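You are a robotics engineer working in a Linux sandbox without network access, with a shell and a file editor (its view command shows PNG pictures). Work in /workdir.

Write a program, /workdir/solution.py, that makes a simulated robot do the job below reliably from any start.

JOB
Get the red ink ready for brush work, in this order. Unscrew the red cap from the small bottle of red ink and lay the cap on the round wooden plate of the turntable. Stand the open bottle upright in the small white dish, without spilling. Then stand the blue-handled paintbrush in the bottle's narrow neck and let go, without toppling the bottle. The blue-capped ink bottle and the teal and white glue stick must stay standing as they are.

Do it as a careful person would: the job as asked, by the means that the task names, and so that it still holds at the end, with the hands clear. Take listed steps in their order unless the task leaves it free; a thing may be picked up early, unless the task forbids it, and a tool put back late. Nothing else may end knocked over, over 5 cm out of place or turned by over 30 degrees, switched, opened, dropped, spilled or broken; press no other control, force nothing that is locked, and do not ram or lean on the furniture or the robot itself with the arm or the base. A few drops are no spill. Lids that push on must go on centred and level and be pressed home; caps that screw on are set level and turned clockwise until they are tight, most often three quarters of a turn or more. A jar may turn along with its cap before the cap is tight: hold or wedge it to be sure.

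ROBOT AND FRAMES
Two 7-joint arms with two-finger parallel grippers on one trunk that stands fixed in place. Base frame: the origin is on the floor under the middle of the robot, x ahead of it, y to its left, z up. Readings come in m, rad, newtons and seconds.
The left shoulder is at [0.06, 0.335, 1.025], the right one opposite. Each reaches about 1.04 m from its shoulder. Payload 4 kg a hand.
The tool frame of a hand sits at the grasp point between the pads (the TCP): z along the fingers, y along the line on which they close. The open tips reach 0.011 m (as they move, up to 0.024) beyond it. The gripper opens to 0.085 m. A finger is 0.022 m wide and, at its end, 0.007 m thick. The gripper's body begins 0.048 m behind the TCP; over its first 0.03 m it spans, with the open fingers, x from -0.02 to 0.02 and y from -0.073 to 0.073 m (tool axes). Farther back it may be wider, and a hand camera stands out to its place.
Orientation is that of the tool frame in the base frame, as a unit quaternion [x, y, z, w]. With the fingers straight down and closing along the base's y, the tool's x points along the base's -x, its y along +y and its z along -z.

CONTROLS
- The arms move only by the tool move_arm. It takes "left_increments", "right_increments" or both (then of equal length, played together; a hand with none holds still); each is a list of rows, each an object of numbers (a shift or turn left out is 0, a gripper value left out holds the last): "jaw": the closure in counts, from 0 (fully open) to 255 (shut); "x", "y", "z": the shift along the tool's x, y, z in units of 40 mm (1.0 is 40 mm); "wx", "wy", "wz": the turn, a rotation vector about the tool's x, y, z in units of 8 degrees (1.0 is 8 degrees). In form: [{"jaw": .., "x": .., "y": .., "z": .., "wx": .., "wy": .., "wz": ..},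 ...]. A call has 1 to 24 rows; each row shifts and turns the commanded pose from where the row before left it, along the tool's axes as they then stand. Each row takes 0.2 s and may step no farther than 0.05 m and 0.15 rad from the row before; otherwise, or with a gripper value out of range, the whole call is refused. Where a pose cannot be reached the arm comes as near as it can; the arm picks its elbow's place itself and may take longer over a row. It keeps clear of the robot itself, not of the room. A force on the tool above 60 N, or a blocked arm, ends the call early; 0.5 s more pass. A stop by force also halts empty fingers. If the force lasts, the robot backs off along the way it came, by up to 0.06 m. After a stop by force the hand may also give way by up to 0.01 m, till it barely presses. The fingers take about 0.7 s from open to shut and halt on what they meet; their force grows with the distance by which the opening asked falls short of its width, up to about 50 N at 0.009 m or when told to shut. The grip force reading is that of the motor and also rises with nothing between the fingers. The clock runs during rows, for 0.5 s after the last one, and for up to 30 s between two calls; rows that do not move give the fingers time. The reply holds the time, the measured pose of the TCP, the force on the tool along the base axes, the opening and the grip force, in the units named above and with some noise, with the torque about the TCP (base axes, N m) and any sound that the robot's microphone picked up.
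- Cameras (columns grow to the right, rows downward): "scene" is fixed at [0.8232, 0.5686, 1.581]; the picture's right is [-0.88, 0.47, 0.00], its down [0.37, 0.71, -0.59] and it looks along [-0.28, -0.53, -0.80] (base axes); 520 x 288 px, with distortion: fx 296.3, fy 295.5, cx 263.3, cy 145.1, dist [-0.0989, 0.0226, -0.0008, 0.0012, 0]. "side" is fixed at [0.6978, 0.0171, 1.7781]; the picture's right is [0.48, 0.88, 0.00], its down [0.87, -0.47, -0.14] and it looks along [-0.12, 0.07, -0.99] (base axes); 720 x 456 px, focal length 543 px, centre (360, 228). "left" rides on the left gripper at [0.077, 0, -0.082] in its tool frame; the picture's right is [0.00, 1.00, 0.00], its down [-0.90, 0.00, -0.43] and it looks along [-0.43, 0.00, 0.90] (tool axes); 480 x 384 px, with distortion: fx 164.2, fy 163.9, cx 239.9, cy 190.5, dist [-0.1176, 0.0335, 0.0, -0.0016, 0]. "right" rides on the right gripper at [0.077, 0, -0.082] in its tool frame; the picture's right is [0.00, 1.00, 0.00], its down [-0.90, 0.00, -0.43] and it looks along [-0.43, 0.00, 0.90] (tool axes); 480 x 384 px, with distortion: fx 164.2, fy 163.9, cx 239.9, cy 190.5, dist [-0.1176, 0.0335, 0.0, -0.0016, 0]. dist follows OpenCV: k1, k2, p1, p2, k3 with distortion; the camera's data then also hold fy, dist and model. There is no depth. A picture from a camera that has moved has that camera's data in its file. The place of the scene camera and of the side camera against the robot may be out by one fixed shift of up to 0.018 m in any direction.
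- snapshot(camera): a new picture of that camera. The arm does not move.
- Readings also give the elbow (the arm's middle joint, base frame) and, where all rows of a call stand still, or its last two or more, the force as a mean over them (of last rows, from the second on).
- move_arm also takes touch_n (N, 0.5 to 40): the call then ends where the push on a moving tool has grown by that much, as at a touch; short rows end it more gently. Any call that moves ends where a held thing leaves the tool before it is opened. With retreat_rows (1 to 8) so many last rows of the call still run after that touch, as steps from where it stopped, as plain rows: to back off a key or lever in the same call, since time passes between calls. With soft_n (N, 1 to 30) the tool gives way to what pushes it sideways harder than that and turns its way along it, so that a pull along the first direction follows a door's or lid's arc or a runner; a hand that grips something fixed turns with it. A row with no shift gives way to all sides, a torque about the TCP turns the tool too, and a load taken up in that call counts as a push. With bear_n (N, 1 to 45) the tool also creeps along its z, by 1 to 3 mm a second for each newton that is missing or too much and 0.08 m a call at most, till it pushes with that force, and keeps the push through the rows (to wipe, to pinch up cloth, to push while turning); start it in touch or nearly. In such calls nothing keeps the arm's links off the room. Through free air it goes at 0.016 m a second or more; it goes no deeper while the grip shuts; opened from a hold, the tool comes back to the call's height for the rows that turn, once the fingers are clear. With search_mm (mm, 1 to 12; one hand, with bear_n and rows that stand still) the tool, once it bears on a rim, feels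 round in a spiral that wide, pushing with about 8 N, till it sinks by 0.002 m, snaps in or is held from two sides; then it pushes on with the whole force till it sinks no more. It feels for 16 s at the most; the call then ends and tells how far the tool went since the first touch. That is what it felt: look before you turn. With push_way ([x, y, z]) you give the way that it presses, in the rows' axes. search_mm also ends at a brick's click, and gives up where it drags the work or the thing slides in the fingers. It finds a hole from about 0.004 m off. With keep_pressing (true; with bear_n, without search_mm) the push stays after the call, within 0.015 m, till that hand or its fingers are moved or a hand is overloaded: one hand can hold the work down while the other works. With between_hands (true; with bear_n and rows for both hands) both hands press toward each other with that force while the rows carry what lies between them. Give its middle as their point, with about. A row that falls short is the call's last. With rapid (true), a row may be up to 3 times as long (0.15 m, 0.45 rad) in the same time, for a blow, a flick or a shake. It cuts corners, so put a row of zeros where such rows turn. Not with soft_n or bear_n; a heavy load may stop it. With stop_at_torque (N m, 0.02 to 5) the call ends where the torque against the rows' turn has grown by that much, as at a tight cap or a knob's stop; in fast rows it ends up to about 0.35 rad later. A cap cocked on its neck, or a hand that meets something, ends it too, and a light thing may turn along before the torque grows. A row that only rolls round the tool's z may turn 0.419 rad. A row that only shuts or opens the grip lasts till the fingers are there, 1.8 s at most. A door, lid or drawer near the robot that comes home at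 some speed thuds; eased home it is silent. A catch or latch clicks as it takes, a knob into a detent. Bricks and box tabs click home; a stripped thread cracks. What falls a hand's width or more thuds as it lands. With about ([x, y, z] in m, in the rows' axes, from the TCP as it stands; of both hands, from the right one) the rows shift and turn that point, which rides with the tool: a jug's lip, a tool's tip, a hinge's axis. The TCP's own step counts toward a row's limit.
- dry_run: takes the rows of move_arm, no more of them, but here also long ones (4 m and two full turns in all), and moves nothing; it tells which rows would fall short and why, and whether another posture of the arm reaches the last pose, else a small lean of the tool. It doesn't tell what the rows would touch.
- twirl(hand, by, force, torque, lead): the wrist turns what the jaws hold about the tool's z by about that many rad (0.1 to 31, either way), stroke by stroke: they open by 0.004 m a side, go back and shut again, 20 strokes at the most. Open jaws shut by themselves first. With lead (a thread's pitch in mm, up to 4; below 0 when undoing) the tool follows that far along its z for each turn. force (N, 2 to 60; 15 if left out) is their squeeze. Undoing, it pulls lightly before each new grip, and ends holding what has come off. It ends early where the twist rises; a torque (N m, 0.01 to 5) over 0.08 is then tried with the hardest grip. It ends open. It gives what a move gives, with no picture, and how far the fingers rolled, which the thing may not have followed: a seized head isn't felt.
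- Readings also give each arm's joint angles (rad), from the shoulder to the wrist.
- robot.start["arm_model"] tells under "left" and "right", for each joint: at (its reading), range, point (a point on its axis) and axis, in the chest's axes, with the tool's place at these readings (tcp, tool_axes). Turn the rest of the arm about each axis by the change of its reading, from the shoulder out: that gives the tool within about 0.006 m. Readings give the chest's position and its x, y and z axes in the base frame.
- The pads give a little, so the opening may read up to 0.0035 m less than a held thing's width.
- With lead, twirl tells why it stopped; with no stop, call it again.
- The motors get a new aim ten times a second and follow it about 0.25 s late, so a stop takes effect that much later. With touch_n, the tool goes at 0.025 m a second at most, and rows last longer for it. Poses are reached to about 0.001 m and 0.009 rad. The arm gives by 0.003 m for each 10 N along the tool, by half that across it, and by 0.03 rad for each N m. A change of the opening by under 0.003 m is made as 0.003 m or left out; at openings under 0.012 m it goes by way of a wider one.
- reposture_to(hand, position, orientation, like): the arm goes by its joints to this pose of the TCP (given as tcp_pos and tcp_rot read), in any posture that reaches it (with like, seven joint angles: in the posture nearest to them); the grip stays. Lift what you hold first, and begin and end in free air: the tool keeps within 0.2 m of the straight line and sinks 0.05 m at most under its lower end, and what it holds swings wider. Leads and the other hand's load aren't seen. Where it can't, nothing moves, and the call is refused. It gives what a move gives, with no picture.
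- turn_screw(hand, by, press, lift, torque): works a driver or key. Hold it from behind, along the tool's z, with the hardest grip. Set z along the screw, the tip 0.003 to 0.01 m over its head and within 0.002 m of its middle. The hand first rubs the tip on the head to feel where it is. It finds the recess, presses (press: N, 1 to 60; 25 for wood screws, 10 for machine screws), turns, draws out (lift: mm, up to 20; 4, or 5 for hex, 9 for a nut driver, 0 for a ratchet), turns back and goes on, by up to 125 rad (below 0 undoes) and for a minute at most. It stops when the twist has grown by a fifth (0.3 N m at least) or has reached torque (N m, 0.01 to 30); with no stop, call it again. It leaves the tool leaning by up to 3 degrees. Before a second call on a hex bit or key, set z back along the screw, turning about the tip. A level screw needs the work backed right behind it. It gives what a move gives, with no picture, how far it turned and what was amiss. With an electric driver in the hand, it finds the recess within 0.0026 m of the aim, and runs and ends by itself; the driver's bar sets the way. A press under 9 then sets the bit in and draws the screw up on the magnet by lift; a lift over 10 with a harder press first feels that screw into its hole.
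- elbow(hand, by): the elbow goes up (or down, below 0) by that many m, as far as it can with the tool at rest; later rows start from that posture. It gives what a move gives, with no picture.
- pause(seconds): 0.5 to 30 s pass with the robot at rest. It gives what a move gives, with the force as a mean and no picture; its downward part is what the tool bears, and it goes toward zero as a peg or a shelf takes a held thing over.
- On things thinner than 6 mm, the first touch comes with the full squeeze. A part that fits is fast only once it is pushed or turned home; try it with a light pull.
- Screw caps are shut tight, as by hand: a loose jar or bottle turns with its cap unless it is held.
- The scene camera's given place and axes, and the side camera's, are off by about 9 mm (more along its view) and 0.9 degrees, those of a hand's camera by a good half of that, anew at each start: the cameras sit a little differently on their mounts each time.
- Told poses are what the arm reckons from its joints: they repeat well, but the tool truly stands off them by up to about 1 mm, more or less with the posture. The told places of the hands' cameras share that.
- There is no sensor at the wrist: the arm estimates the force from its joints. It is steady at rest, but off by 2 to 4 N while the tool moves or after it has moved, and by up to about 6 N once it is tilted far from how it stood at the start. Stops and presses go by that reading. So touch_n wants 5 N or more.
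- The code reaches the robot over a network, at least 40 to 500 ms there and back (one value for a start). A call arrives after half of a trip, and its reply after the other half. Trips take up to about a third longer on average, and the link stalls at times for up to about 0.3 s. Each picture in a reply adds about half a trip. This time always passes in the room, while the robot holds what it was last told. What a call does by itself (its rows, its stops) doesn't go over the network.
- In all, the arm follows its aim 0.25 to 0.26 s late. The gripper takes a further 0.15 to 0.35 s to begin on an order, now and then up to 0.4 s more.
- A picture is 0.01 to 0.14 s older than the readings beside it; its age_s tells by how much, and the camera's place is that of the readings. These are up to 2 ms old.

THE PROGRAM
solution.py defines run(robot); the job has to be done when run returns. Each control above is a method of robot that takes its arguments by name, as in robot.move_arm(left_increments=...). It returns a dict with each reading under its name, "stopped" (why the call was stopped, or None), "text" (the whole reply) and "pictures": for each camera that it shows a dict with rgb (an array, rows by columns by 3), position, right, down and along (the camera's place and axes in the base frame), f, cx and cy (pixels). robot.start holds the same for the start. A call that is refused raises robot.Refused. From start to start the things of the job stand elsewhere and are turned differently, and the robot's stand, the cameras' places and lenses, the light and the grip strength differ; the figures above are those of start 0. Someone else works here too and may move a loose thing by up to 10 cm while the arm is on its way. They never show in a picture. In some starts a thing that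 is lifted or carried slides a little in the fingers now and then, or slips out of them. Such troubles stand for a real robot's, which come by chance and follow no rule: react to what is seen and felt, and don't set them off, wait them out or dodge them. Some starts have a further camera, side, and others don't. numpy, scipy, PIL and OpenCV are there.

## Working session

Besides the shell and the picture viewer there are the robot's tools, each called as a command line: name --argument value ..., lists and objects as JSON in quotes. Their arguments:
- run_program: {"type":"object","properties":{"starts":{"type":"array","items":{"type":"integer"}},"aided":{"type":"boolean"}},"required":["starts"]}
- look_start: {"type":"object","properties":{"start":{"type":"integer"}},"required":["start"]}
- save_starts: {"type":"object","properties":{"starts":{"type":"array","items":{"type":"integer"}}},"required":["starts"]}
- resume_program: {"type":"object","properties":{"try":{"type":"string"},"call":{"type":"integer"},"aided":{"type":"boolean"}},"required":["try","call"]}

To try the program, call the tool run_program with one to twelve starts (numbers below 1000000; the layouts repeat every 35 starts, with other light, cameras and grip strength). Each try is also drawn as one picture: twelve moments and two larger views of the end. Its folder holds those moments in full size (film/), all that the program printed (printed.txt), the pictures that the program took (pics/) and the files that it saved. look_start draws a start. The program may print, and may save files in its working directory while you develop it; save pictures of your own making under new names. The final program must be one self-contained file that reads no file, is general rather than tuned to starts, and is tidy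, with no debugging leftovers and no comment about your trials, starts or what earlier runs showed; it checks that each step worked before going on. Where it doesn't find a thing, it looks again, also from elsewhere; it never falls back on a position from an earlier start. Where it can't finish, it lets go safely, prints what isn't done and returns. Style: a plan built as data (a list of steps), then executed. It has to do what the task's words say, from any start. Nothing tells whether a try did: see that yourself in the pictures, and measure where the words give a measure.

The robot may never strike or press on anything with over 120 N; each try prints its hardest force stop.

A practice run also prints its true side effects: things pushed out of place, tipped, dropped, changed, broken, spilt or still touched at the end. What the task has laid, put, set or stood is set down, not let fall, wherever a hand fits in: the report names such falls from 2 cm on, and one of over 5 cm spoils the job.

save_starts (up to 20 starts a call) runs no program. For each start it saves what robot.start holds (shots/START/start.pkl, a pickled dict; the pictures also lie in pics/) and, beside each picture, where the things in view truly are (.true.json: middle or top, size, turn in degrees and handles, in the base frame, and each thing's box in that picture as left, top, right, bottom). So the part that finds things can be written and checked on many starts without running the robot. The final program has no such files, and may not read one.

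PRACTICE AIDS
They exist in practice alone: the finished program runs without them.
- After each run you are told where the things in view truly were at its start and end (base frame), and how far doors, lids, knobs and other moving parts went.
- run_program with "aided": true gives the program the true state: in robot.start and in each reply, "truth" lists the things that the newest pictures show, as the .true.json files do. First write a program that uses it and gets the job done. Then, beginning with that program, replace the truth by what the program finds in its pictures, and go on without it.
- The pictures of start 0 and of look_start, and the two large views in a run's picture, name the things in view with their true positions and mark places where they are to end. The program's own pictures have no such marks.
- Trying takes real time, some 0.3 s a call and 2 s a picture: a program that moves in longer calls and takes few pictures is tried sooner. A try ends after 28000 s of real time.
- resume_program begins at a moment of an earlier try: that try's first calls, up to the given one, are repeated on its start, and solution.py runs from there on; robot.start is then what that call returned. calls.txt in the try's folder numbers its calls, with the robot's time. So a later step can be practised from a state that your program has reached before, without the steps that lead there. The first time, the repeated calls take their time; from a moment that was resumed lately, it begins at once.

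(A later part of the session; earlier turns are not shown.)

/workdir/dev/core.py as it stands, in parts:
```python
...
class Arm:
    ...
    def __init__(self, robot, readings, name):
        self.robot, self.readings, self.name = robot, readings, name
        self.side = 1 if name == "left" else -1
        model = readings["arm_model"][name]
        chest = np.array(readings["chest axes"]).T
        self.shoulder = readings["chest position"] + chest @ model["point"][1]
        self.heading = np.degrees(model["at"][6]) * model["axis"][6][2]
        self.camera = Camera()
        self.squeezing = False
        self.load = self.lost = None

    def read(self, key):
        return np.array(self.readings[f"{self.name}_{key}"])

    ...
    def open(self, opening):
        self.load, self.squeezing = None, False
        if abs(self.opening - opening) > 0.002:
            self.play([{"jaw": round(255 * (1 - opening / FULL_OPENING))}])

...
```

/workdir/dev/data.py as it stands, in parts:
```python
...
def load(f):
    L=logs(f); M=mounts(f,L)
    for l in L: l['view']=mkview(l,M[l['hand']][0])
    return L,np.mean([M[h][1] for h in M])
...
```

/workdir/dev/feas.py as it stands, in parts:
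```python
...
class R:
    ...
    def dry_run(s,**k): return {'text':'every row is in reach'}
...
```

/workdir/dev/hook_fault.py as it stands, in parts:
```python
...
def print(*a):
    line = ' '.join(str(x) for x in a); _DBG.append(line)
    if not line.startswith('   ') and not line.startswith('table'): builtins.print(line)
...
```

run_program --starts '[53,56,57,58,59,60,61,62,63,64]' --aided true

```text
start 53: the program ran to its end; ended at 323 s after 245 calls; force stops 0; side effects: none; picture: runs/023_start53/film.png
truly, at the start (base frame, m): ink bottle middle [0.72, -0.05, 0.778], turned -90.0 degrees; turntable top [0.65, 0.33, 0.795], turned -90.0 degrees; mixing dish middle [0.663, 0.081, 0.765], turned 7.0 degrees; ink brush middle [0.67, -0.26, 0.755], turned -90.0 degrees; ink bottle middle [0.76, -0.16, 0.778], turned -90.0 degrees; glue stick middle [0.74, 0.198, 0.798], turned 38.0 degrees; turntable plate middle [0.65, 0.33, 0.788], turned to -0.0 degrees (shut 0.0, open 360.0); model turntable middle [0.65, 0.33, 0.765], turned -90.0 degrees; ink bottle cap middle [0.72, -0.05, 0.803], turned -90.0 degrees
truly, at the end (base frame, m): ink bottle middle [0.663, 0.079, 0.785], turned -92.0 degrees; turntable top [0.65, 0.33, 0.795], turned -90.0 degrees; mixing dish middle [0.663, 0.081, 0.765], turned 7.0 degrees; ink brush middle [0.678, 0.09, 0.849], turned -166.0 degrees; ink bottle middle [0.76, -0.16, 0.778], turned -90.0 degrees; glue stick middle [0.74, 0.198, 0.798], turned 38.0 degrees; ink bottle cap middle [0.652, 0.332, 0.801], turned -40.0 degrees; turntable plate middle [0.65, 0.33, 0.788], turned to 0.0 degrees (shut 0.0, open 360.0)
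truly, parts that move: turntable plate turns from 0 (shut) to 360 (open) degrees: -0 at the start, -0 to -0 on the way, 0 at the end
INJECT belief ['closed bottle'] [-0.034 -0.085  0.   ]
INJECT drop closed bottle 2 of 5 [ 0.66  -0.019  0.831]
While trying to stand the red ink where both hands reach it: the closed bottle slipped out of the left hand.
INJECT belief ['open bottle'] [ 0.055 -0.01   0.   ]
INJECT belief ['dish'] [-0.04  -0.026  0.   ]
The job is done.

start 56: the program ran to its end; ended at 427 s after 272 calls; force stops 0; side effects: none; picture: runs/023_start56/film.png
truly, at the start (base frame, m): ink bottle middle [0.72, -0.05, 0.778], turned -90.0 degrees; turntable top [0.65, 0.33, 0.795], turned -90.0 degrees; mixing dish middle [0.595, 0.071, 0.765], turned 81.0 degrees; ink brush middle [0.67, -0.26, 0.755], turned -90.0 degrees; ink bottle middle [0.76, -0.16, 0.778], turned -90.0 degrees; glue stick middle [0.764, 0.41, 0.798], turned -178.0 degrees; turntable plate middle [0.65, 0.33, 0.788], turned to -0.0 degrees (shut 0.0, open 360.0); model turntable middle [0.65, 0.33, 0.765], turned -90.0 degrees; ink bottle cap middle [0.76, -0.16, 0.803], turned -90.0 degrees; ink bottle cap middle [0.72, -0.05, 0.803], turned -90.0 degrees
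truly, at the end (base frame, m): ink bottle middle [0.595, 0.071, 0.785], turned -95.0 degrees; turntable top [0.65, 0.33, 0.795], turned -90.0 degrees; mixing dish middle [0.595, 0.071, 0.765], turned 81.0 degrees; ink brush middle [0.609, 0.083, 0.849], turned -173.0 degrees; ink bottle middle [0.76, -0.16, 0.778], turned -90.0 degrees; glue stick middle [0.764, 0.41, 0.798], turned -178.0 degrees; ink bottle cap middle [0.649, 0.327, 0.801], turned 137.0 degrees; turntable plate middle [0.65, 0.33, 0.788], turned to -0.0 degrees (shut 0.0, open 360.0); model turntable middle [0.65, 0.33, 0.765], turned -90.0 degrees
truly, parts that move: turntable plate turns from 0 (shut) to 360 (open) degrees: -0 at the start, -0 to -0 on the way, -0 at the end
INJECT drop cap 16 of 24 [0.649 0.238 0.845]
While trying to lay the cap on the turntable's plate: the cap slipped out of the left hand.
INJECT belief ['dish'] [0.078 0.038 0.   ]
INJECT belief ['brush'] [-0.025 -0.034  0.   ]
INJECT drop brush 9 of 26 [ 0.616 -0.125  0.875]
While trying to stand the brush in the bottle's neck: the brush slipped out of the right hand.
The job is done.

start 57: the program ran to its end; ended at 320 s after 243 calls; force stops 0; side effects: none; picture: runs/023_start57/film.png
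truly, at the start (base frame, m): ink bottle middle [0.72, -0.05, 0.778], turned -90.0 degrees; turntable top [0.65, 0.33, 0.795], turned -90.0 degrees; mixing dish middle [0.757, 0.174, 0.765], turned -96.0 degrees; ink brush middle [0.67, -0.26, 0.755], turned -90.0 degrees; ink bottle middle [0.76, -0.16, 0.778], turned -90.0 degrees; glue stick middle [0.636, 0.132, 0.798], turned -33.0 degrees; turntable plate middle [0.65, 0.33, 0.788], turned to -0.0 degrees (shut 0.0, open 360.0); ink bottle cap middle [0.76, -0.16, 0.803], turned -90.0 degrees; model turntable middle [0.65, 0.33, 0.765], turned -90.0 degrees; ink bottle cap middle [0.72, -0.05, 0.803], turned -90.0 degrees
truly, at the end (base frame, m): ink bottle middle [0.758, 0.172, 0.785], turned -93.0 degrees; turntable top [0.65, 0.33, 0.795], turned -90.0 degrees; mixing dish middle [0.757, 0.174, 0.765], turned -96.0 degrees; ink brush middle [0.773, 0.183, 0.849], turned -159.0 degrees; ink bottle middle [0.76, -0.16, 0.778], turned -90.0 degrees; glue stick middle [0.636, 0.132, 0.798], turned -33.0 degrees; ink bottle cap middle [0.65, 0.331, 0.801], turned -32.0 degrees; turntable plate middle [0.65, 0.33, 0.788], turned to -0.0 degrees (shut 0.0, open 360.0); model turntable middle [0.65, 0.33, 0.765], turned -90.0 degrees
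truly, parts that move: turntable plate turns from 0 (shut) to 360 (open) degrees: -0 at the start, -0 to -0 on the way, -0 at the end
INJECT drop closed bottle 2 of 5 [ 0.662 -0.019  0.83 ]
While trying to stand the red ink where both hands reach it: the closed bottle slipped out of the left hand.
INJECT belief ['open bottle'] [ 0.052 -0.016  0.   ]
The job is done.

start 58: the program ran to its end; ended at 203 s after 627 calls; force stops 0; side effects: none; picture: runs/023_start58/film.png
truly, at the start (base frame, m): ink bottle middle [0.72, 0.0, 0.778], turned -90.0 degrees; turntable top [0.65, 0.38, 0.795], turned -90.0 degrees; mixing dish middle [0.757, 0.207, 0.765], turned 132.0 degrees; ink brush middle [0.67, -0.21, 0.755], turned -90.0 degrees; ink bottle middle [0.76, -0.11, 0.778], turned -90.0 degrees; glue stick middle [0.57, 0.206, 0.798], turned 1.0 degrees; turntable plate middle [0.65, 0.38, 0.788], turned to -0.0 degrees (shut 0.0, open 360.0); ink bottle cap middle [0.76, -0.11, 0.803], turned -90.0 degrees; model turntable middle [0.65, 0.38, 0.765], turned -90.0 degrees; ink bottle cap middle [0.72, 0.0, 0.803], turned -90.0 degrees
truly, at the end (base frame, m): ink bottle middle [0.679, 0.011, 0.778], turned -91.0 degrees; turntable top [0.65, 0.38, 0.795], turned -90.0 degrees; mixing dish middle [0.757, 0.207, 0.765], turned 132.0 degrees; ink brush middle [0.67, -0.21, 0.755], turned -90.0 degrees; ink bottle middle [0.76, -0.11, 0.778], turned -90.0 degrees; glue stick middle [0.57, 0.206, 0.798], turned 1.0 degrees; turntable plate middle [0.65, 0.38, 0.788], turned to -0.0 degrees (shut 0.0, open 360.0); model turntable middle [0.65, 0.38, 0.765], turned -90.0 degrees
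truly, parts that move: turntable plate turns from 0 (shut) to 360 (open) degrees: -0 at the start, -0 to -0 on the way, -0 at the end
While trying to unscrew the red cap: the left hand finds no free way.
While trying to unscrew the red cap: the left hand finds no free way.
While trying to unscrew the red cap: the left hand finds no free way.
While trying to unscrew the red cap: the left hand finds no free way.
While trying to unscrew the red cap: the left hand finds no free way.
Not done: unscrew the red cap; let go of the open bottle; lay the cap on the turntable's plate; stand the open bottle in the dish; take up the brush; stand the brush in the bottle's neck; draw the hands back and check the work.

start 59: the program ran to its end; ended at 315 s after 232 calls; force stops 0; side effects: none; picture: runs/023_start59/film.png
truly, at the start (base frame, m): ink bottle middle [0.67, -0.05, 0.778], turned -90.0 degrees; turntable top [0.6, 0.33, 0.795], turned -90.0 degrees; mixing dish middle [0.541, 0.126, 0.765], turned -65.0 degrees; ink brush middle [0.62, -0.26, 0.755], turned -90.0 degrees; ink bottle middle [0.71, -0.16, 0.778], turned -90.0 degrees; glue stick middle [0.522, 0.219, 0.798], turned -14.0 degrees; turntable plate middle [0.6, 0.33, 0.788], turned to -0.0 degrees (shut 0.0, open 360.0); model turntable middle [0.6, 0.33, 0.765], turned -90.0 degrees; ink bottle cap middle [0.67, -0.05, 0.803], turned -90.0 degrees; ink bottle cap middle [0.71, -0.16, 0.803], turned -90.0 degrees
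truly, at the end (base frame, m): ink bottle middle [0.542, 0.126, 0.785], turned -45.0 degrees; turntable top [0.6, 0.33, 0.795], turned -90.0 degrees; mixing dish middle [0.541, 0.126, 0.765], turned -65.0 degrees; ink brush middle [0.557, 0.136, 0.849], turned -170.0 degrees; ink bottle middle [0.71, -0.16, 0.778], turned -90.0 degrees; glue stick middle [0.522, 0.219, 0.798], turned -14.0 degrees; ink bottle cap middle [0.6, 0.33, 0.801], turned -31.0 degrees; turntable plate middle [0.6, 0.33, 0.788], turned to -0.0 degrees (shut 0.0, open 360.0); ink bottle cap middle [0.71, -0.16, 0.803], turned -90.0 degrees
truly, parts that move: turntable plate turns from 0 (shut) to 360 (open) degrees: -0 at the start, -0 to -0 on the way, -0 at the end
INJECT drop closed bottle 1 of 2 [ 0.637 -0.034  0.831]
While trying to stand the red ink where both hands reach it: the closed bottle slipped out of the left hand.
The job is done.

start 60: the program ran to its end; ended at 408 s after 282 calls; force stops 0; side effects: none; picture: runs/023_start60/film.png
truly, at the start (base frame, m): ink bottle middle [0.72, -0.1, 0.778], turned -90.0 degrees; turntable top [0.65, 0.28, 0.795], turned -90.0 degrees; mixing dish middle [0.748, 0.024, 0.765], turned -31.0 degrees; ink brush middle [0.67, -0.31, 0.755], turned -90.0 degrees; ink bottle middle [0.76, -0.21, 0.778], turned -90.0 degrees; glue stick middle [0.593, 0.094, 0.798], turned -50.0 degrees; turntable plate middle [0.65, 0.28, 0.788], turned to -0.0 degrees (shut 0.0, open 360.0); model turntable middle [0.65, 0.28, 0.765], turned -90.0 degrees; ink bottle cap middle [0.72, -0.1, 0.803], turned -90.0 degrees; ink bottle cap middle [0.76, -0.21, 0.803], turned -90.0 degrees
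truly, at the end (base frame, m): ink bottle middle [0.749, 0.024, 0.785], turned -89.0 degrees; turntable top [0.65, 0.28, 0.795], turned -90.0 degrees; mixing dish middle [0.748, 0.024, 0.765], turned -31.0 degrees; ink brush middle [0.765, 0.034, 0.849], turned -173.0 degrees; ink bottle middle [0.76, -0.21, 0.778], turned -90.0 degrees; glue stick middle [0.593, 0.094, 0.798], turned -50.0 degrees; ink bottle cap middle [0.651, 0.281, 0.801], turned -90.0 degrees; turntable plate middle [0.65, 0.28, 0.788], turned to -0.0 degrees (shut 0.0, open 360.0); model turntable middle [0.65, 0.28, 0.765], turned -90.0 degrees; ink bottle cap middle [0.76, -0.21, 0.803], turned -90.0 degrees
truly, parts that move: turntable plate turns from 0 (shut) to 360 (open) degrees: -0 at the start, -0 to -0 on the way, -0 at the end
INJECT belief ['closed bottle'] [-0.073  0.017  0.   ]
INJECT drop closed bottle 1 of 7 [ 0.68  -0.071  0.83 ]
While trying to stand the red ink where both hands reach it: the closed bottle slipped out of the left hand.
INJECT drop cap 5 of 27 [0.666 0.038 0.857]
While trying to lay the cap on the turntable's plate: the cap slipped out of the left hand.
INJECT belief ['open bottle'] [-0.007  0.058  0.   ]
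INJECT drop open bottle 2 of 3 [ 0.666 -0.021  0.798]
While trying to stand the open bottle in the dish: the open bottle slipped out of the left hand.
The job is done.

start 61: the program ran to its end; ended at 421 s after 304 calls; force stops 0; side effects: none; picture: runs/023_start61/film.png
truly, at the start (base frame, m): ink bottle middle [0.72, -0.1, 0.778], turned -90.0 degrees; turntable top [0.65, 0.28, 0.795], turned -90.0 degrees; mixing dish middle [0.609, -0.036, 0.765], turned -89.0 degrees; ink brush middle [0.67, -0.31, 0.755], turned -90.0 degrees; ink bottle middle [0.76, -0.21, 0.778], turned -90.0 degrees; glue stick middle [0.68, 0.128, 0.798], turned 116.0 degrees; turntable plate middle [0.65, 0.28, 0.788], turned to -0.0 degrees (shut 0.0, open 360.0); model turntable middle [0.65, 0.28, 0.765], turned -90.0 degrees; ink bottle cap middle [0.72, -0.1, 0.803], turned -90.0 degrees; ink bottle cap middle [0.76, -0.21, 0.803], turned -90.0 degrees
truly, at the end (base frame, m): ink bottle middle [0.61, -0.035, 0.785], turned -94.0 degrees; turntable top [0.65, 0.28, 0.795], turned -90.0 degrees; mixing dish middle [0.609, -0.036, 0.765], turned -89.0 degrees; ink brush middle [0.625, -0.025, 0.849], turned -79.0 degrees; ink bottle middle [0.76, -0.21, 0.778], turned -90.0 degrees; glue stick middle [0.68, 0.128, 0.798], turned 116.0 degrees; ink bottle cap middle [0.652, 0.282, 0.801], turned -30.0 degrees; turntable plate middle [0.65, 0.28, 0.788], turned to 0.1 degrees (shut 0.0, open 360.0); ink bottle cap middle [0.76, -0.21, 0.803], turned -90.0 degrees
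truly, parts that move: turntable plate turns from 0 (shut) to 360 (open) degrees: -0 at the start, -0 to 0.1 on the way, 0.1 at the end
INJECT drop closed bottle 7 of 22 [0.691 0.002 0.85 ]
While trying to stand the red ink where both hands reach it: the closed bottle slipped out of the left hand.
While trying to stand the red ink where both hands reach it: the closed bottle slipped out of the left hand.
INJECT drop brush 36 of 38 [ 0.6   -0.042  0.967]
While trying to stand the brush in the bottle's neck: the brush slipped out of the right hand.
The job is done.

start 62: the program ran to its end; ended at 206 s after 147 calls; force stops 0; side effects: none; picture: runs/023_start62/film.png
truly, at the start (base frame, m): ink bottle middle [0.77, 0.0, 0.778], turned -90.0 degrees; turntable top [0.7, 0.38, 0.795], turned -90.0 degrees; mixing dish middle [0.641, 0.134, 0.765], turned 149.0 degrees; ink brush middle [0.72, -0.21, 0.755], turned -90.0 degrees; ink bottle middle [0.81, -0.11, 0.778], turned -90.0 degrees; glue stick middle [0.765, 0.152, 0.798], turned 118.0 degrees
truly, at the end (base frame, m): ink bottle middle [0.682, 0.035, 0.778], turned -91.0 degrees; turntable top [0.7, 0.38, 0.795], turned -90.0 degrees; mixing dish middle [0.641, 0.134, 0.765], turned 149.0 degrees; ink brush middle [0.72, -0.21, 0.755], turned -90.0 degrees; ink bottle middle [0.81, -0.11, 0.778], turned -90.0 degrees; glue stick middle [0.765, 0.152, 0.798], turned 118.0 degrees; turntable plate middle [0.7, 0.38, 0.788], turned to -0.0 degrees (shut 0.0, open 360.0)
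truly, parts that move: turntable plate turns from 0 (shut) to 360 (open) degrees: -0 at the start, -0 to -0 on the way, -0 at the end
INJECT belief ['closed bottle'] [-0.03  -0.056  0.   ]
INJECT drop cap 2 of 24 [0.684 0.093 0.856]
While trying to lay the cap on the turntable's plate: the cap slipped out of the left hand.
While trying to lay the cap on the turntable's plate: the left hand has no room or no reach to take the cap.
While trying to lay the cap on the turntable's plate: the left hand has no room or no reach to take the cap.
While trying to lay the cap on the turntable's plate: the left hand has no room or no reach to take the cap.
While trying to lay the cap on the turntable's plate: the left hand has no room or no reach to take the cap.
While trying to lay the cap on the turntable's plate: the left hand has no room or no reach to take the cap.
Not done: lay the cap on the turntable's plate; stand the open bottle in the dish; take up the brush; stand the brush in the bottle's neck; draw the hands back and check the work.

start 63: the program ran to its end; ended at 486 s after 283 calls; force stops 0; side effects: none; picture: runs/023_start63/film.png
truly, at the start (base frame, m): ink bottle middle [0.72, -0.05, 0.778], turned -90.0 degrees; turntable top [0.65, 0.33, 0.795], turned -90.0 degrees; mixing dish middle [0.667, 0.165, 0.765], turned 138.0 degrees; ink brush middle [0.67, -0.26, 0.755], turned -90.0 degrees; ink bottle middle [0.76, -0.16, 0.778], turned -90.0 degrees; glue stick middle [0.763, 0.436, 0.798], turned 9.0 degrees; turntable plate middle [0.65, 0.33, 0.788], turned to -0.0 degrees (shut 0.0, open 360.0); ink bottle cap middle [0.72, -0.05, 0.803], turned -90.0 degrees; ink bottle cap middle [0.76, -0.16, 0.803], turned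 -90.0 degrees
truly, at the end (base frame, m): ink bottle middle [0.668, 0.164, 0.785], turned -173.0 degrees; turntable top [0.65, 0.33, 0.795], turned -90.0 degrees; mixing dish middle [0.667, 0.165, 0.765], turned 138.0 degrees; ink brush middle [0.683, 0.175, 0.849], turned -165.0 degrees; ink bottle middle [0.76, -0.16, 0.778], turned -90.0 degrees; glue stick middle [0.763, 0.436, 0.798], turned 9.0 degrees; ink bottle cap middle [0.651, 0.331, 0.801], turned -32.0 degrees; turntable plate middle [0.65, 0.33, 0.788], turned to 0.0 degrees (shut 0.0, open 360.0)
truly, parts that move: turntable plate turns from 0 (shut) to 360 (open) degrees: -0 at the start, -0 to -0 on the way, 0 at the end
INJECT drop open bottle 5 of 7 [0.658 0.08  0.797]
While trying to stand the open bottle in the dish: the open bottle slipped out of the left hand.
INJECT belief ['dish', 'open bottle'] [-0.046 -0.051  0.   ]
INJECT drop brush 11 of 27 [ 0.626 -0.085  0.884]
While trying to stand the brush in the bottle's neck: the brush slipped out of the right hand.
While trying to stand the brush in the bottle's neck: the open bottle was not where it had been.
The job is done.

start 64: the program ran to its end; ended at 337 s after 434 calls; force stops 0; side effects: ink red/cap tipped; picture: runs/023_start64/film.png
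truly, at the start (base frame, m): ink bottle middle [0.67, 0.0, 0.778], turned -90.0 degrees; turntable top [0.6, 0.38, 0.795], turned -90.0 degrees; mixing dish middle [0.65, 0.158, 0.765], turned -174.0 degrees; ink brush middle [0.62, -0.21, 0.755], turned -90.0 degrees; ink bottle middle [0.71, -0.11, 0.778], turned -90.0 degrees; glue stick middle [0.495, 0.158, 0.798], turned -147.0 degrees; turntable plate middle [0.6, 0.38, 0.788], turned to -0.0 degrees (shut 0.0, open 360.0); ink bottle cap middle [0.67, 0.0, 0.803], turned -90.0 degrees; ink bottle cap middle [0.71, -0.11, 0.803], turned -90.0 degrees
truly, at the end (base frame, m): ink bottle middle [0.67, 0.0, 0.778], turned -90.0 degrees; turntable top [0.6, 0.38, 0.795], turned -90.0 degrees; mixing dish middle [0.65, 0.158, 0.765], turned -174.0 degrees; ink brush middle [0.62, -0.21, 0.755], turned -90.0 degrees; ink bottle middle [0.71, -0.11, 0.778], turned -90.0 degrees; glue stick middle [0.495, 0.158, 0.798], turned -147.0 degrees; turntable plate middle [0.6, 0.38, 0.788], turned to -0.0 degrees (shut 0.0, open 360.0); ink bottle cap middle [0.667, 0.162, 0.773], turned 144.0 degrees
truly, parts that move: turntable plate turns from 0 (shut) to 360 (open) degrees: -0 at the start, -0 to -0 on the way, -0 at the end
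INJECT drop cap 9 of 26 [0.641 0.16  0.851]
While trying to lay the cap on the turntable's plate: the cap slipped out of the left hand.
While trying to lay the cap on the turntable's plate: the cap does not stay where it is seen.
While trying to lay the cap on the turntable's plate: the cap does not stay where it is seen.
While trying to lay the cap on the turntable's plate: the cap does not stay where it is seen.
While trying to lay the cap on the turntable's plate: the cap does not stay where it is seen.
While trying to lay the cap on the turntable's plate: the cap does not stay where it is seen.
Not done: lay the cap on the turntable's plate; stand the open bottle in the dish; take up the brush; stand the brush in the bottle's neck; draw the hands back and check the work.
```

```bash
cd /workdir; grep -v "note.*refresh" runs/023_start58/debug.txt | head -30 | cut -c1-220; sed -n 95,130p runs/023_start58/calls.txt | cut -c1-260; echo; grep -A25 INJECT.drop runs/023_start62/debug.txt | head -30| cut -c1-200; echo;  grep -A25 INJECT.drop runs/023_start64/debug.txt | head -30| cut -c1-200
```

```text
   located table 0.7493 {'closed bottle': [-0.4, -0.4], 'blue bottle': [-1.3, -0.2], 'dish': [0.2, 0.3], 'glue stick': [0.3, 0.5], 'brush': [-2.7, 0.3]}
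   note 10 seek<survey<attempt<attempt plate UNSEEN  err None 
   note 11 seek<survey<attempt<attempt plate seen upd err [-0.3  1.  -0.7] 
   note 12 stays<as_planned<close_in<take<pick_up<bring_bottl closed bottle seen upd err [-0.4 -0.4 -0.7] 
   note 13 stays<as_planned<close_in<take<pick_up<bring_bottl closed bottle seen upd err [-0.4 -0.8 -0.7] 
   shut left 0.0317 [  0.7129   0.0028   0.8187 -26.7527  25.1486] [-1.  -0.2  0.4] 92.9
   T 14 set_down<bring_bottle<attempt<attempt red [0.677, 0.012, 0.79] -90.0 0
   T 14 set_down<bring_bottle<attempt<attempt cap [0.677, 0.012, 0.815] -90.0 0
   stop left move<_move2<feel_toward<set_down<bring_bottle<attempt<attemp [0.6711 0.0157 0.8188] [ 0.5 -0.9  1.3] stopped in row 7 (left hand): TOUCH
   T 15 stays<set_down<bring_bottle<attempt<atte red [0.678, 0.012, 0.778] -91.0 0
   T 15 stays<set_down<bring_bottle<attempt<atte cap [0.678, 0.012, 0.803] -91.0 0
   note 15 stays<set_down<bring_bottle<attempt<attempt closed bottle seen upd err [ 0.2 -0.9 -0.7] 
   note 16 stays<as_planned<close_in<take<unscrew_cap<attempt closed bottle seen upd err [-0.6 -1.3 -0.7] 
   note 17 stays<as_planned<close_in<take<unscrew_cap<attempt closed bottle seen upd err [-0.6 -1.7 -0.7] 
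   shut right 0.04 [ 0.6698  0.004   0.7751 39.7563 65.9089] [ 0.8 -2.4  0.5] 125.0
While trying to unscrew the red cap: the left hand finds no free way.
While trying to unscrew the red cap: the left hand finds no free way.
While trying to unscrew the red cap: the left hand finds no free way.
While trying to unscrew the red cap: the left hand finds no free way.
While trying to unscrew the red cap: the left hand finds no free way.
Not done: unscrew the red cap; let go of the open bottle; lay the cap on the turntable's plate; stand the open bottle in the dish; take up the brush; stand the brush in the bottle's neck; draw the hands back and check th
95 126.6 s dry_run
96 126.8 s dry_run
97 126.9 s dry_run
98 127.0 s dry_run
99 127.1 s dry_run
100 127.2 s dry_run
101 127.4 s dry_run
102 127.5 s dry_run
103 127.6 s dry_run
104 127.7 s dry_run
105 128.0 s dry_run
106 128.2 s dry_run
107 128.3 s dry_run
108 128.4 s dry_run
109 128.5 s dry_run
110 128.6 s dry_run
111 128.8 s dry_run
112 128.9 s dry_run
113 129.0 s dry_run
114 129.2 s dry_run
115 129.3 s dry_run
116 129.4 s dry_run
117 129.5 s dry_run
118 129.6 s dry_run
119 129.8 s dry_run
120 129.9 s dry_run
121 130.0 s dry_run
122 130.1 s dry_run
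123 130.2 s dry_run
124 130.4 s dry_run
125 130.5 s dry_run
126 130.6 s dry_run
127 130.7 s dry_run
128 130.9 s dry_run
129 131.2 s dry_run
130 131.3 s dry_run

INJECT drop cap 2 of 24 [0.684 0.093 0.856]
While trying to lay the cap on the turntable's plate: the cap slipped out of the left hand.
   T 18 watch<search_views<seek<regroup<attempt< cap [0.707, 0.061, 0.756] 33.0 0
   note 18 refresh<seek<regroup<attempt<attempt cap seen upd err [-0.7  0.2  1.3] 
   note 18 seek<regroup<attempt<attempt cap seen upd err [-0.7  0.2  1.3] 
While trying to lay the cap on the turntable's plate: the left hand has no room or no reach to take the cap.
While trying to lay the cap on the turntable's plate: the left hand has no room or no reach to take the cap.
While trying to lay the cap on the turntable's plate: the left hand has no room or no reach to take the cap.
While trying to lay the cap on the turntable's plate: the left hand has no room or no reach to take the cap.
While trying to lay the cap on the turntable's plate: the left hand has no room or no reach to take the cap.
Not done: lay the cap on the turntable's plate; stand the open bottle in the dish; take up the brush; stand the brush in the bottle's neck; draw the hands back and check the work.

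INJECT drop cap 9 of 26 [0.641 0.16  0.851]
While trying to lay the cap on the turntable's plate: the cap slipped out of the left hand.
   T 12 watch<search_views<seek<regroup<attempt< cap [0.667, 0.162, 0.773] 144.0 90
   note 12 seek<regroup<attempt<attempt cap UNSEEN  err [-26.1  -2.3  -9.9] 
   note 13 refresh<seek<regroup<attempt<attempt cap seen upd err [-4.5  7.3 -9.9] BAD
   note 13 seek<regroup<attempt<attempt cap seen upd err [ 2.3  5.7 -9.9] BAD
   note 14 stays<as_planned<close_in<take<pick_up<lay_cap<att cap UNSEEN  err [ 2.3  5.7 -9.9] 
   note 15 seek<close_in<take<pick_up<lay_cap<attempt<attempt cap seen upd err [ 4.3  1.7 -9.9] BAD
   note 16 stays<as_planned<close_in<take<pick_up<lay_cap<att cap UNSEEN  err [ 4.3  1.7 -9.9] 
   note 17 seek<close_in<take<pick_up<lay_cap<attempt<attempt cap seen upd err [ 4.3  2.5 -9.9] BAD
   note 18 stays<as_planned<close_in<take<pick_up<lay_cap<att cap UNSEEN  err [ 4.3  2.5 -9.9] 
   note 19 seek<close_in<take<pick_up<lay_cap<attempt<attempt cap seen upd err [ 4.3  2.5 -9.9] BAD
   note 20 stays<as_planned<close_in<take<pick_up<lay_cap<att cap UNSEEN  err [ 4.3  2.5 -9.9] 
   note 21 seek<close_in<take<pick_up<lay_cap<attempt<attempt cap seen  err [ 4.3  2.5 -9.9] BAD
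   note 22 stays<as_planned<close_in<take<pick_up<lay_cap<att cap UNSEEN  err [ 4.3  2.5 -9.9] 
   note 23 seek<close_in<take<pick_up<lay_cap<attempt<attempt cap seen  err [ 4.3  2.5 -9.9] BAD
While trying to lay the cap on the turntable's plate: the cap does not stay where it is seen.
   note 24 stays<as_planned<close_in<take<pick_up<lay_cap<att cap UNSEEN  err [ 4.3  2.5 -9.9] 
   note 25 seek<close_in<take<pick_up<lay_cap<attempt<attempt cap seen  err [ 4.3  2.5 -9.9] BAD
   note 26 stays<as_planned<close_in<take<pick_up<lay_cap<att cap UNSEEN  err [ 4.3  2.5 -9.9] 
   note 27 seek<close_in<take<pick_up<lay_cap<attempt<attempt cap seen  err [ 4.3  2.5 -9.9] BAD
   note 28 stays<as_planned<close_in<take<pick_up<lay_cap<att cap UNSEEN  err [ 4.3  2.5 -9.9] 
   note 29 seek<close_in<take<pick_up<lay_cap<attempt<attempt cap seen  err [ 4.3  2.5 -9.9] BAD
   note 30 stays<as_planned<close_in<take<pick_up<lay_cap<att cap UNSEEN  err [ 4.3  2.5 -9.9] 
   note 31 seek<close_in<take<pick_up<lay_cap<attempt<attempt cap seen  err [ 4.3  2.5 -9.9] BAD
   note 32 stays<as_planned<close_in<take<pick_up<lay_cap<att cap UNSEEN  err [ 4.3  2.5 -9.9] 
```

View /workdir/runs/023_start58/film.png

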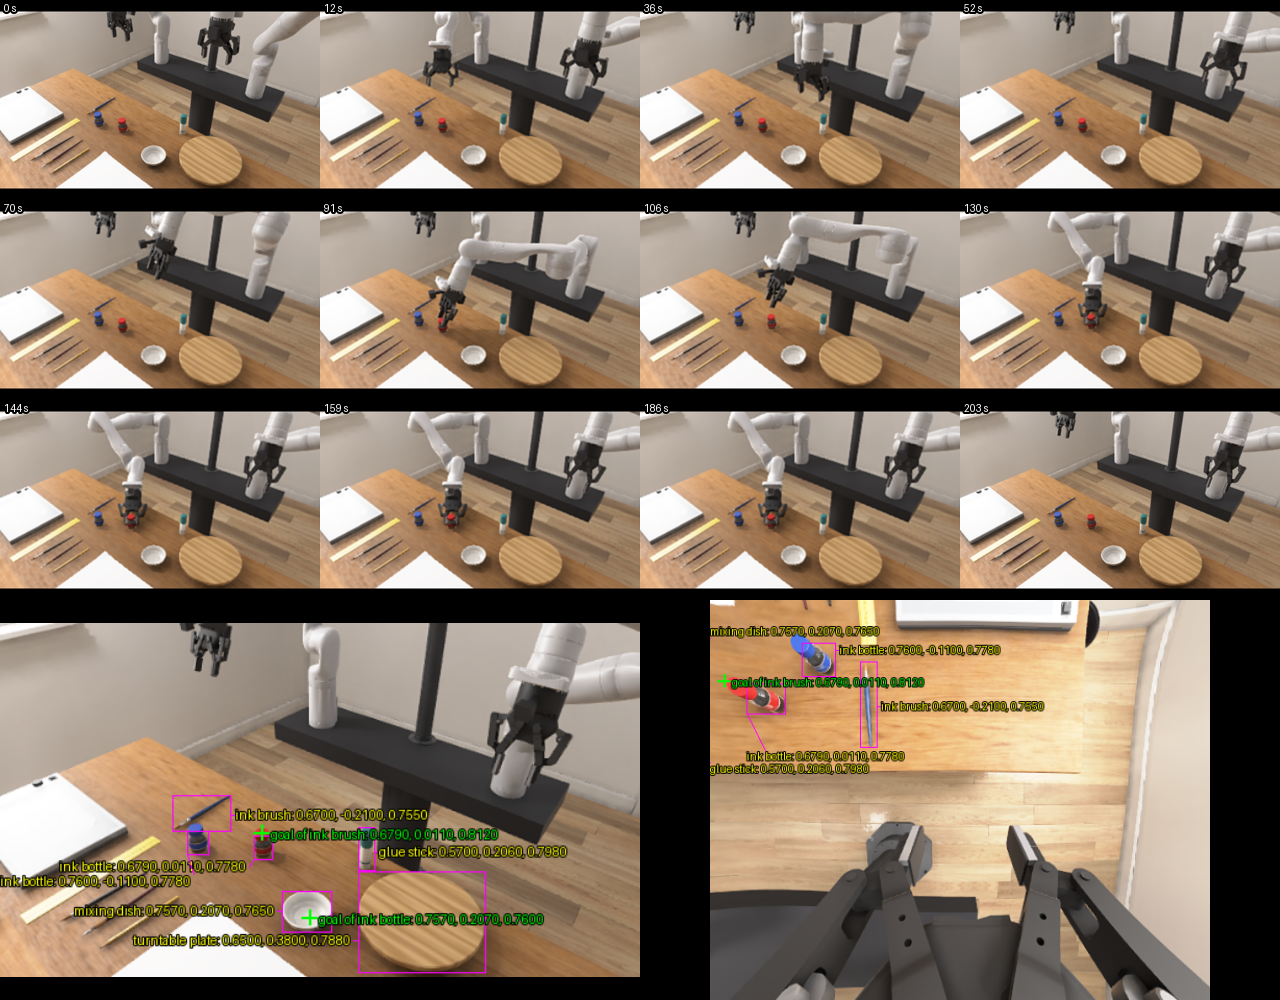

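```bash
cd /workdir; sed -n 84,96p runs/023_start58/calls.txt | cut -c1-200; cat > solution.py <<'E'
import numpy as np
from scipy.spatial.transform import Rotation
np.set_printoptions(suppress=True,precision=3,linewidth=200)
def axes(pose):
    angles = np.asarray(pose)[..., 3:] * [1, -1]
    return Rotation.from_euler("ZY", angles, degrees=True).as_matrix() * [1, -1, -1]
def rows(s,poses):
    place, frame, out = np.array(s['left_tcp_pos']), Rotation.from_quat(s['left_tcp_rot']).as_matrix(), []
    for pose in poses:
        shift = frame.T @ (pose[:3] - place) / 0.04
        turn = Rotation.from_matrix(frame.T @ axes(pose)).as_rotvec(degrees=True) / 8
        out.append(dict(zip(("x", "y", "z", "wx", "wy", "wz"), np.r_[shift, turn].tolist())))
        place, frame = pose[:3], axes(pose)
    return out
def run(robot):
    s=robot.pause(seconds=0.5)
    print({k:v for k,v in s.items() if k.startswith('left') and k!='left_increments'})
    p0=np.r_[s['left_tcp_pos'],0,20]
    for up in (.09,.07,.05,.025,0):
        g=np.array([.678,.011,.82+up,10,0])
        print(up,robot.dry_run(left_increments=rows(s,np.linspace(p0,g,4)[1:]))['text'][:500])
E
```

```text
84 125.3 s dry_run
85 125.4 s dry_run
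86 125.5 s dry_run
87 125.7 s dry_run
88 125.8 s dry_run
89 125.9 s dry_run
90 126.0 s dry_run
91 126.2 s dry_run
92 126.3 s dry_run
93 126.4 s dry_run
94 126.5 s dry_run
95 126.6 s dry_run
96 126.8 s dry_run
```

resume_program --try "runs/023_start58" --call 94 --aided true

```text
start 58: the program ran to its end; ended at 128 s after 6 calls; force stops 0; side effects: ink red is still touched; picture: runs/024_start58/film.png
truly, at the start (base frame, m): ink bottle middle [0.72, 0.0, 0.778], turned -90.0 degrees; turntable top [0.65, 0.38, 0.795], turned -90.0 degrees; mixing dish middle [0.757, 0.207, 0.765], turned 132.0 degrees; ink brush middle [0.67, -0.21, 0.755], turned -90.0 degrees; ink bottle middle [0.76, -0.11, 0.778], turned -90.0 degrees; glue stick middle [0.57, 0.206, 0.798], turned 1.0 degrees; turntable plate middle [0.65, 0.38, 0.788], turned to -0.0 degrees (shut 0.0, open 360.0); ink bottle cap middle [0.76, -0.11, 0.803], turned -90.0 degrees; model turntable middle [0.65, 0.38, 0.765], turned -90.0 degrees; ink bottle cap middle [0.72, 0.0, 0.803], turned -90.0 degrees
truly, at the end (base frame, m): ink bottle middle [0.679, 0.011, 0.778], turned -91.0 degrees; turntable top [0.65, 0.38, 0.795], turned -90.0 degrees; mixing dish middle [0.757, 0.207, 0.765], turned 132.0 degrees; ink brush middle [0.67, -0.21, 0.755], turned -90.0 degrees; ink bottle middle [0.76, -0.11, 0.778], turned -90.0 degrees; glue stick middle [0.57, 0.206, 0.798], turned 1.0 degrees; ink bottle cap middle [0.679, 0.011, 0.803], turned -91.0 degrees; ink bottle cap middle [0.76, -0.11, 0.803], turned -90.0 degrees; graphite pencil middle [0.966, -0.023, 0.754], turned -2.0 degrees; turntable plate middle [0.65, 0.38, 0.788], turned to -0.0 degrees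 (shut 0.0, open 360.0); dip pen middle [0.965, -0.077, 0.754], turned 95.0 degrees; model turntable middle [0.65, 0.38, 0.765], turned -90.0 degrees; ink brush middle [0.975, -0.134, 0.754], turned -95.0 degrees; ruler middle [0.96, -0.205, 0.751], turned 2.0 degrees; drawing sheet middle [1.0, 0.246, 0.75], its own corners [[0.852, 0.451, 0.75], [0.85, 0.04, 0.758], [1.148, 0.04, 0.754], [1.148, 0.46, 0.754]], 100% lying open
truly, parts that move: turntable plate turns from 0 (shut) to 360 (open) degrees: -0 at the start, -0 to -0 on the way, -0 at the end
{'left_tcp_pos': [0.4503, 0.4197, 1.0188], 'left_tcp_rot': [0.985, -0.001, 0.174, 0.0], 'left_wrist_force': [0.2, -1.6, -1.8], 'left_mean force': [0.17, -1.64, -1.92], 'left_ft_torque': [0.13, -0.06, 0.12], 'left_grip_width': 0.0525, 'left_gripper_force': 0.1, 'left_joint angles': [1.902, -1.096, 0.969, 2.005, 1.159, 1.646, -0.962], 'left_elbow': [0.189, 0.679, 1.222]}
0.09 left hand would fall short: row 3 (row 3: joint 1 at its end (1 is at the shoulder); short by 0.093 m and 0.087 rad; another posture of the arm reaches the last pose)
0.07 left hand would fall short: row 3 (row 3: joint 1 at its end (1 is at the shoulder); short by 0.091 m and 0.07 rad; another posture of the arm reaches the last pose)
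0.05 left hand would fall short: row 3 (row 3: joint 1 at its end (1 is at the shoulder); short by 0.09 m and 0.07 rad; another posture of the arm reaches the last pose)
0.025 left hand would fall short: row 3 (row 3: joint 1 at its end (1 is at the shoulder); short by 0.088 m and 0.07 rad; another posture of the arm reaches the last pose)
0 left hand would fall short: row 3 (row 3: joint 1 at its end (1 is at the shoulder); short by 0.086 m and 0.07 rad; another posture of the arm reaches the last pose)
```

```bash
cd /workdir; python3 - <<'E'
s=open('solution.py').read()
s=s[:s.index('def run(robot)')]+'''def show(tag,s):
    print(tag,{k[5:]:s[k] for k in ('left_tcp_pos','left_tcp_rot','left_joint angles','left_elbow')},s['time_s'],s['stopped'])
def test(robot,s):
    p0=np.r_[s['left_tcp_pos'],0,20]; g=np.array([.678,.011,.91,10,0])
    print('  ',robot.dry_run(left_increments=rows(s,np.linspace(p0,g,4)[1:]))['text'][:300])
def run(robot):
    s=robot.pause(seconds=0.5); show('start',s)
    print(robot.start.get('arm_model'))
    try:
        s=robot.reposture_to(hand='left',position=s['left_tcp_pos'],orientation=s['left_tcp_rot'],like=[0,0.3,0,1.5,0,1.3,0]); show('reposture',s); print(s['text'][:300]); test(robot,s)
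    except robot.Refused as e: print('refused',e)
    s=robot.elbow(hand='left',by=0.3); show('elbow',s); test(robot,s)
    try:
        s=robot.reposture_to(hand='left',position=s['left_tcp_pos'],orientation=s['left_tcp_rot'],like=[0,0.3,0,1.5,0,1.3,0]); show('reposture',s); print(s['text'][:300]); test(robot,s)
    except robot.Refused as e: print('refused',e)
'''
open('solution.py','w').write(s)
import pickle,glob
d=pickle.load(open(sorted(glob.glob('shots/*/start.pkl'))[0],'rb'))
for h in('left','right'): print(h,{k:v for k,v in d['arm_model'][h].items()})
E
```

```text
left {'at': [0.08168, 0.1405, -0.28187, 1.52891, 0.0391, 1.47812, 2.77699], 'range': [[-3.05433, 3.05433], [-2.19911, 2.19911], [-3.05433, 3.05433], [0.03491, 2.53073], [-3.05433, 3.05433], [-2.04204, 2.04204], [-3.05433, 3.05433]], 'point': [[0.06, 0.33, -0.1284], [0.0604, 0.3354, 0.0], [0.0903, 0.3393, 0.2083], [0.1174, 0.3309, 0.4169], [0.3091, 0.251, 0.3977], [0.4076, 0.2132, 0.3879], [0.4074, 0.2131, 0.2204]], 'axis': [[0.0, 0.0, -1.0], [0.0815, 0.9967, 0.0], [0.1396, -0.0114, 0.9901], [0.3528, 0.9349, -0.039], [0.9303, -0.3549, -0.093], [0.3565, 0.9343, -0.0001], [-0.0004, 0.0001, -1.0]], 'slides': [False, False, False, False, False, False, False], 'tcp': [0.4074, 0.2131, 0.0784], 'tool_axes': [[-1.0, -0.0001, 0.0004], [-0.0001, 1.0, 0.0001], [-0.0004, 0.0001, -1.0]]}
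right {'at': [-0.03857, 0.34191, -0.6908, 1.50098, 0.21869, 1.37514, 2.47627], 'range': [[-3.05433, 3.05433], [-2.19911, 2.19911], [-3.05433, 3.05433], [0.03491, 2.53073], [-3.05433, 3.05433], [-2.04204, 2.04204], [-3.05433, 3.05433]], 'point': [[0.06, -0.33, -0.1284], [0.0598, -0.3354, 0.0], [0.13, -0.3445, 0.1982], [0.1969, -0.3421, 0.3978], [0.3541, -0.2107, 0.3591], [0.4358, -0.1464, 0.3387], [0.4359, -0.1459, 0.1713]], 'axis': [[0.0, 0.0, 1.0], [0.0386, 0.9993, 0.0], [-0.3351, 0.0129, -0.9421], [-0.57, 0.7934, 0.2136], [-0.7717, -0.6062, 0.1922], [-0.6176, 0.7865, 0.0007], [-0.0014, -0.002, 1.0]], 'slides': [False, False, False, False, False, False, False], 'tcp': [0.4361, -0.1456, 0.0292], 'tool_axes': [[-1.0, -0.0004, -0.0014], [-0.0004, 1.0, 0.002], [0.0014, 0.002, -1.0]]}
```

resume_program --try "runs/023_start58" --call 94 --aided true

```text
start 58: the program ran to its end; ended at 136 s after 7 calls; force stops 0; side effects: ink red is still touched; picture: runs/025_start58/film.png
truly, at the start (base frame, m): ink bottle middle [0.72, 0.0, 0.778], turned -90.0 degrees; turntable top [0.65, 0.38, 0.795], turned -90.0 degrees; mixing dish middle [0.757, 0.207, 0.765], turned 132.0 degrees; ink brush middle [0.67, -0.21, 0.755], turned -90.0 degrees; ink bottle middle [0.76, -0.11, 0.778], turned -90.0 degrees; glue stick middle [0.57, 0.206, 0.798], turned 1.0 degrees; turntable plate middle [0.65, 0.38, 0.788], turned to -0.0 degrees (shut 0.0, open 360.0); ink bottle cap middle [0.76, -0.11, 0.803], turned -90.0 degrees; model turntable middle [0.65, 0.38, 0.765], turned -90.0 degrees; ink bottle cap middle [0.72, 0.0, 0.803], turned -90.0 degrees
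truly, at the end (base frame, m): ink bottle middle [0.679, 0.011, 0.778], turned -91.0 degrees; turntable top [0.65, 0.38, 0.795], turned -90.0 degrees; mixing dish middle [0.757, 0.207, 0.765], turned 132.0 degrees; ink brush middle [0.67, -0.21, 0.755], turned -90.0 degrees; ink bottle middle [0.76, -0.11, 0.778], turned -90.0 degrees; glue stick middle [0.57, 0.206, 0.798], turned 1.0 degrees; ink bottle cap middle [0.679, 0.011, 0.803], turned -91.0 degrees; ink bottle cap middle [0.76, -0.11, 0.803], turned -90.0 degrees; graphite pencil middle [0.966, -0.023, 0.754], turned -2.0 degrees; turntable plate middle [0.65, 0.38, 0.788], turned to -0.0 degrees (shut 0.0, open 360.0); dip pen middle [0.965, -0.077, 0.754], turned 95.0 degrees; model turntable middle [0.65, 0.38, 0.765], turned -90.0 degrees; ink brush middle [0.975, -0.134, 0.754], turned -95.0 degrees; ruler middle [0.96, -0.205, 0.751], turned 2.0 degrees; drawing sheet middle [1.0, 0.246, 0.75], its own corners [[0.852, 0.451, 0.75], [0.85, 0.04, 0.758], [1.148, 0.04, 0.754], [1.148, 0.46, 0.754]], 100% lying open
truly, parts that move: turntable plate turns from 0 (shut) to 360 (open) degrees: -0 at the start, -0 to -0 on the way, -0 at the end
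], [0.4763, 0.2624, 0.3634], [0.4763, 0.2622, 0.196]], 'axis': [[0.0, 0.0, -1.0], [0.64, -0.7684, 0.0], [0.5457, 0.4545, 0.7041], [0.6374, 0.3203, -0.7008], [0.5962, -0.7812, 0.1853], [0.7949, 0.6068, 0.0003], [0.0007, -0.0005, -1.0]], 'slides': [False, False, False, False, False, False, False], 'tcp': [0.4764, 0.2622, 0.0539], 'tool_axes': [[-1.0, -0.001, -0.0007], [-0.001, 1.0, -0.0005], [0.0007, -0.0005, -1.0]]}, 'right': {'at': [-0.38991, 0.55624, -1.10322, 1.37602, 0.49218, 1.49994, 2.45952], 'range': [[-3.05433, 3.05433], [-2.19911, 2.19911], [-3.05433, 3.05433], [0.03491, 2.53073], [-3.05433, 3.05433], [-2.04204, 2.04204], [-3.05433, 3.05433]], 'point': [[0.06, -0.33, -0.1284], [0.058, -0.335, 0.0], [0.1583, -0.3831, 0.1787], [0.2576, -0.4208, 0.3603], [0.4158, -0.2853, 0.3489], [0.4977, -0.2186, 0.3416], [0.4978, -0.2183, 0.1742]], 'axis': [[0.0, 0.0, 1.0], [0.3801, 0.9249, 0.0], [-0.4884, 0.2007, -0.8492], [-0.5299, 0.7051, 0.4713], [-0.7748, -0.6284, 0.0691], [-0.63, 0.7766, -0.0002], [-0.0014, -0.0009, 1.0]], 'slides': [False, False, False, False, False, False, False], 'tcp': [0.498, -0.2182, 0.0321], 'tool_axes': [[-1.0, 0.0006, -0.0014], [0.0006, 1.0, 0.0009], [0.0014, 0.0009, -1.0]]}}
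reposture {'tcp_pos': [0.4506, 0.4201, 1.0187], 'tcp_rot': [0.985, -0.001, 0.173, -0.002], 'joint angles': [-0.108, 0.03, 0.206, 1.99, -0.152, 0.794, 0.405], 'elbow': [0.0729, 0.337, 1.4451]} 133.8 None
time_s: 133.8
left_tcp_pos: [0.4506, 0.4201, 1.0187]
left_tcp_rot: [0.985, -0.001, 0.173, -0.002]
left_wrist_force: [-1.5, -0.2, 0.9]
left_ft_torque: [0.01, -0.12, 0.13]
left_grip_width: 0.0525
left_gripper_force: 0.1
left_joint angles: [-0.108, 0.03, 0.206, 1.99, -0.152, 0.794, 0.405]
left_elbow: [
   every row is in reach
elbow {'tcp_pos': [0.4506, 0.4198, 1.0191], 'tcp_rot': [0.985, -0.001, 0.175, -0.002], 'joint angles': [-0.108, 0.028, 0.206, 1.99, -0.152, 0.794, 0.405], 'elbow': [0.0729, 0.337, 1.4451]} 135.0 None
   every row is in reach
reposture {'tcp_pos': [0.4506, 0.4198, 1.019], 'tcp_rot': [0.985, -0.001, 0.175, -0.002], 'joint angles': [-0.108, 0.03, 0.206, 1.99, -0.152, 0.794, 0.405], 'elbow': [0.0729, 0.337, 1.4451]} 135.9 None
time_s: 135.9
left_tcp_pos: [0.4506, 0.4198, 1.019]
left_tcp_rot: [0.985, -0.001, 0.175, -0.002]
left_wrist_force: [-1.5, -0.1, 0.8]
left_ft_torque: [0.0, -0.11, 0.12]
left_grip_width: 0.0525
left_gripper_force: 0.1
left_joint angles: [-0.108, 0.03, 0.206, 1.99, -0.152, 0.794, 0.405]
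left_elbow: [0.
   every row is in reach
```

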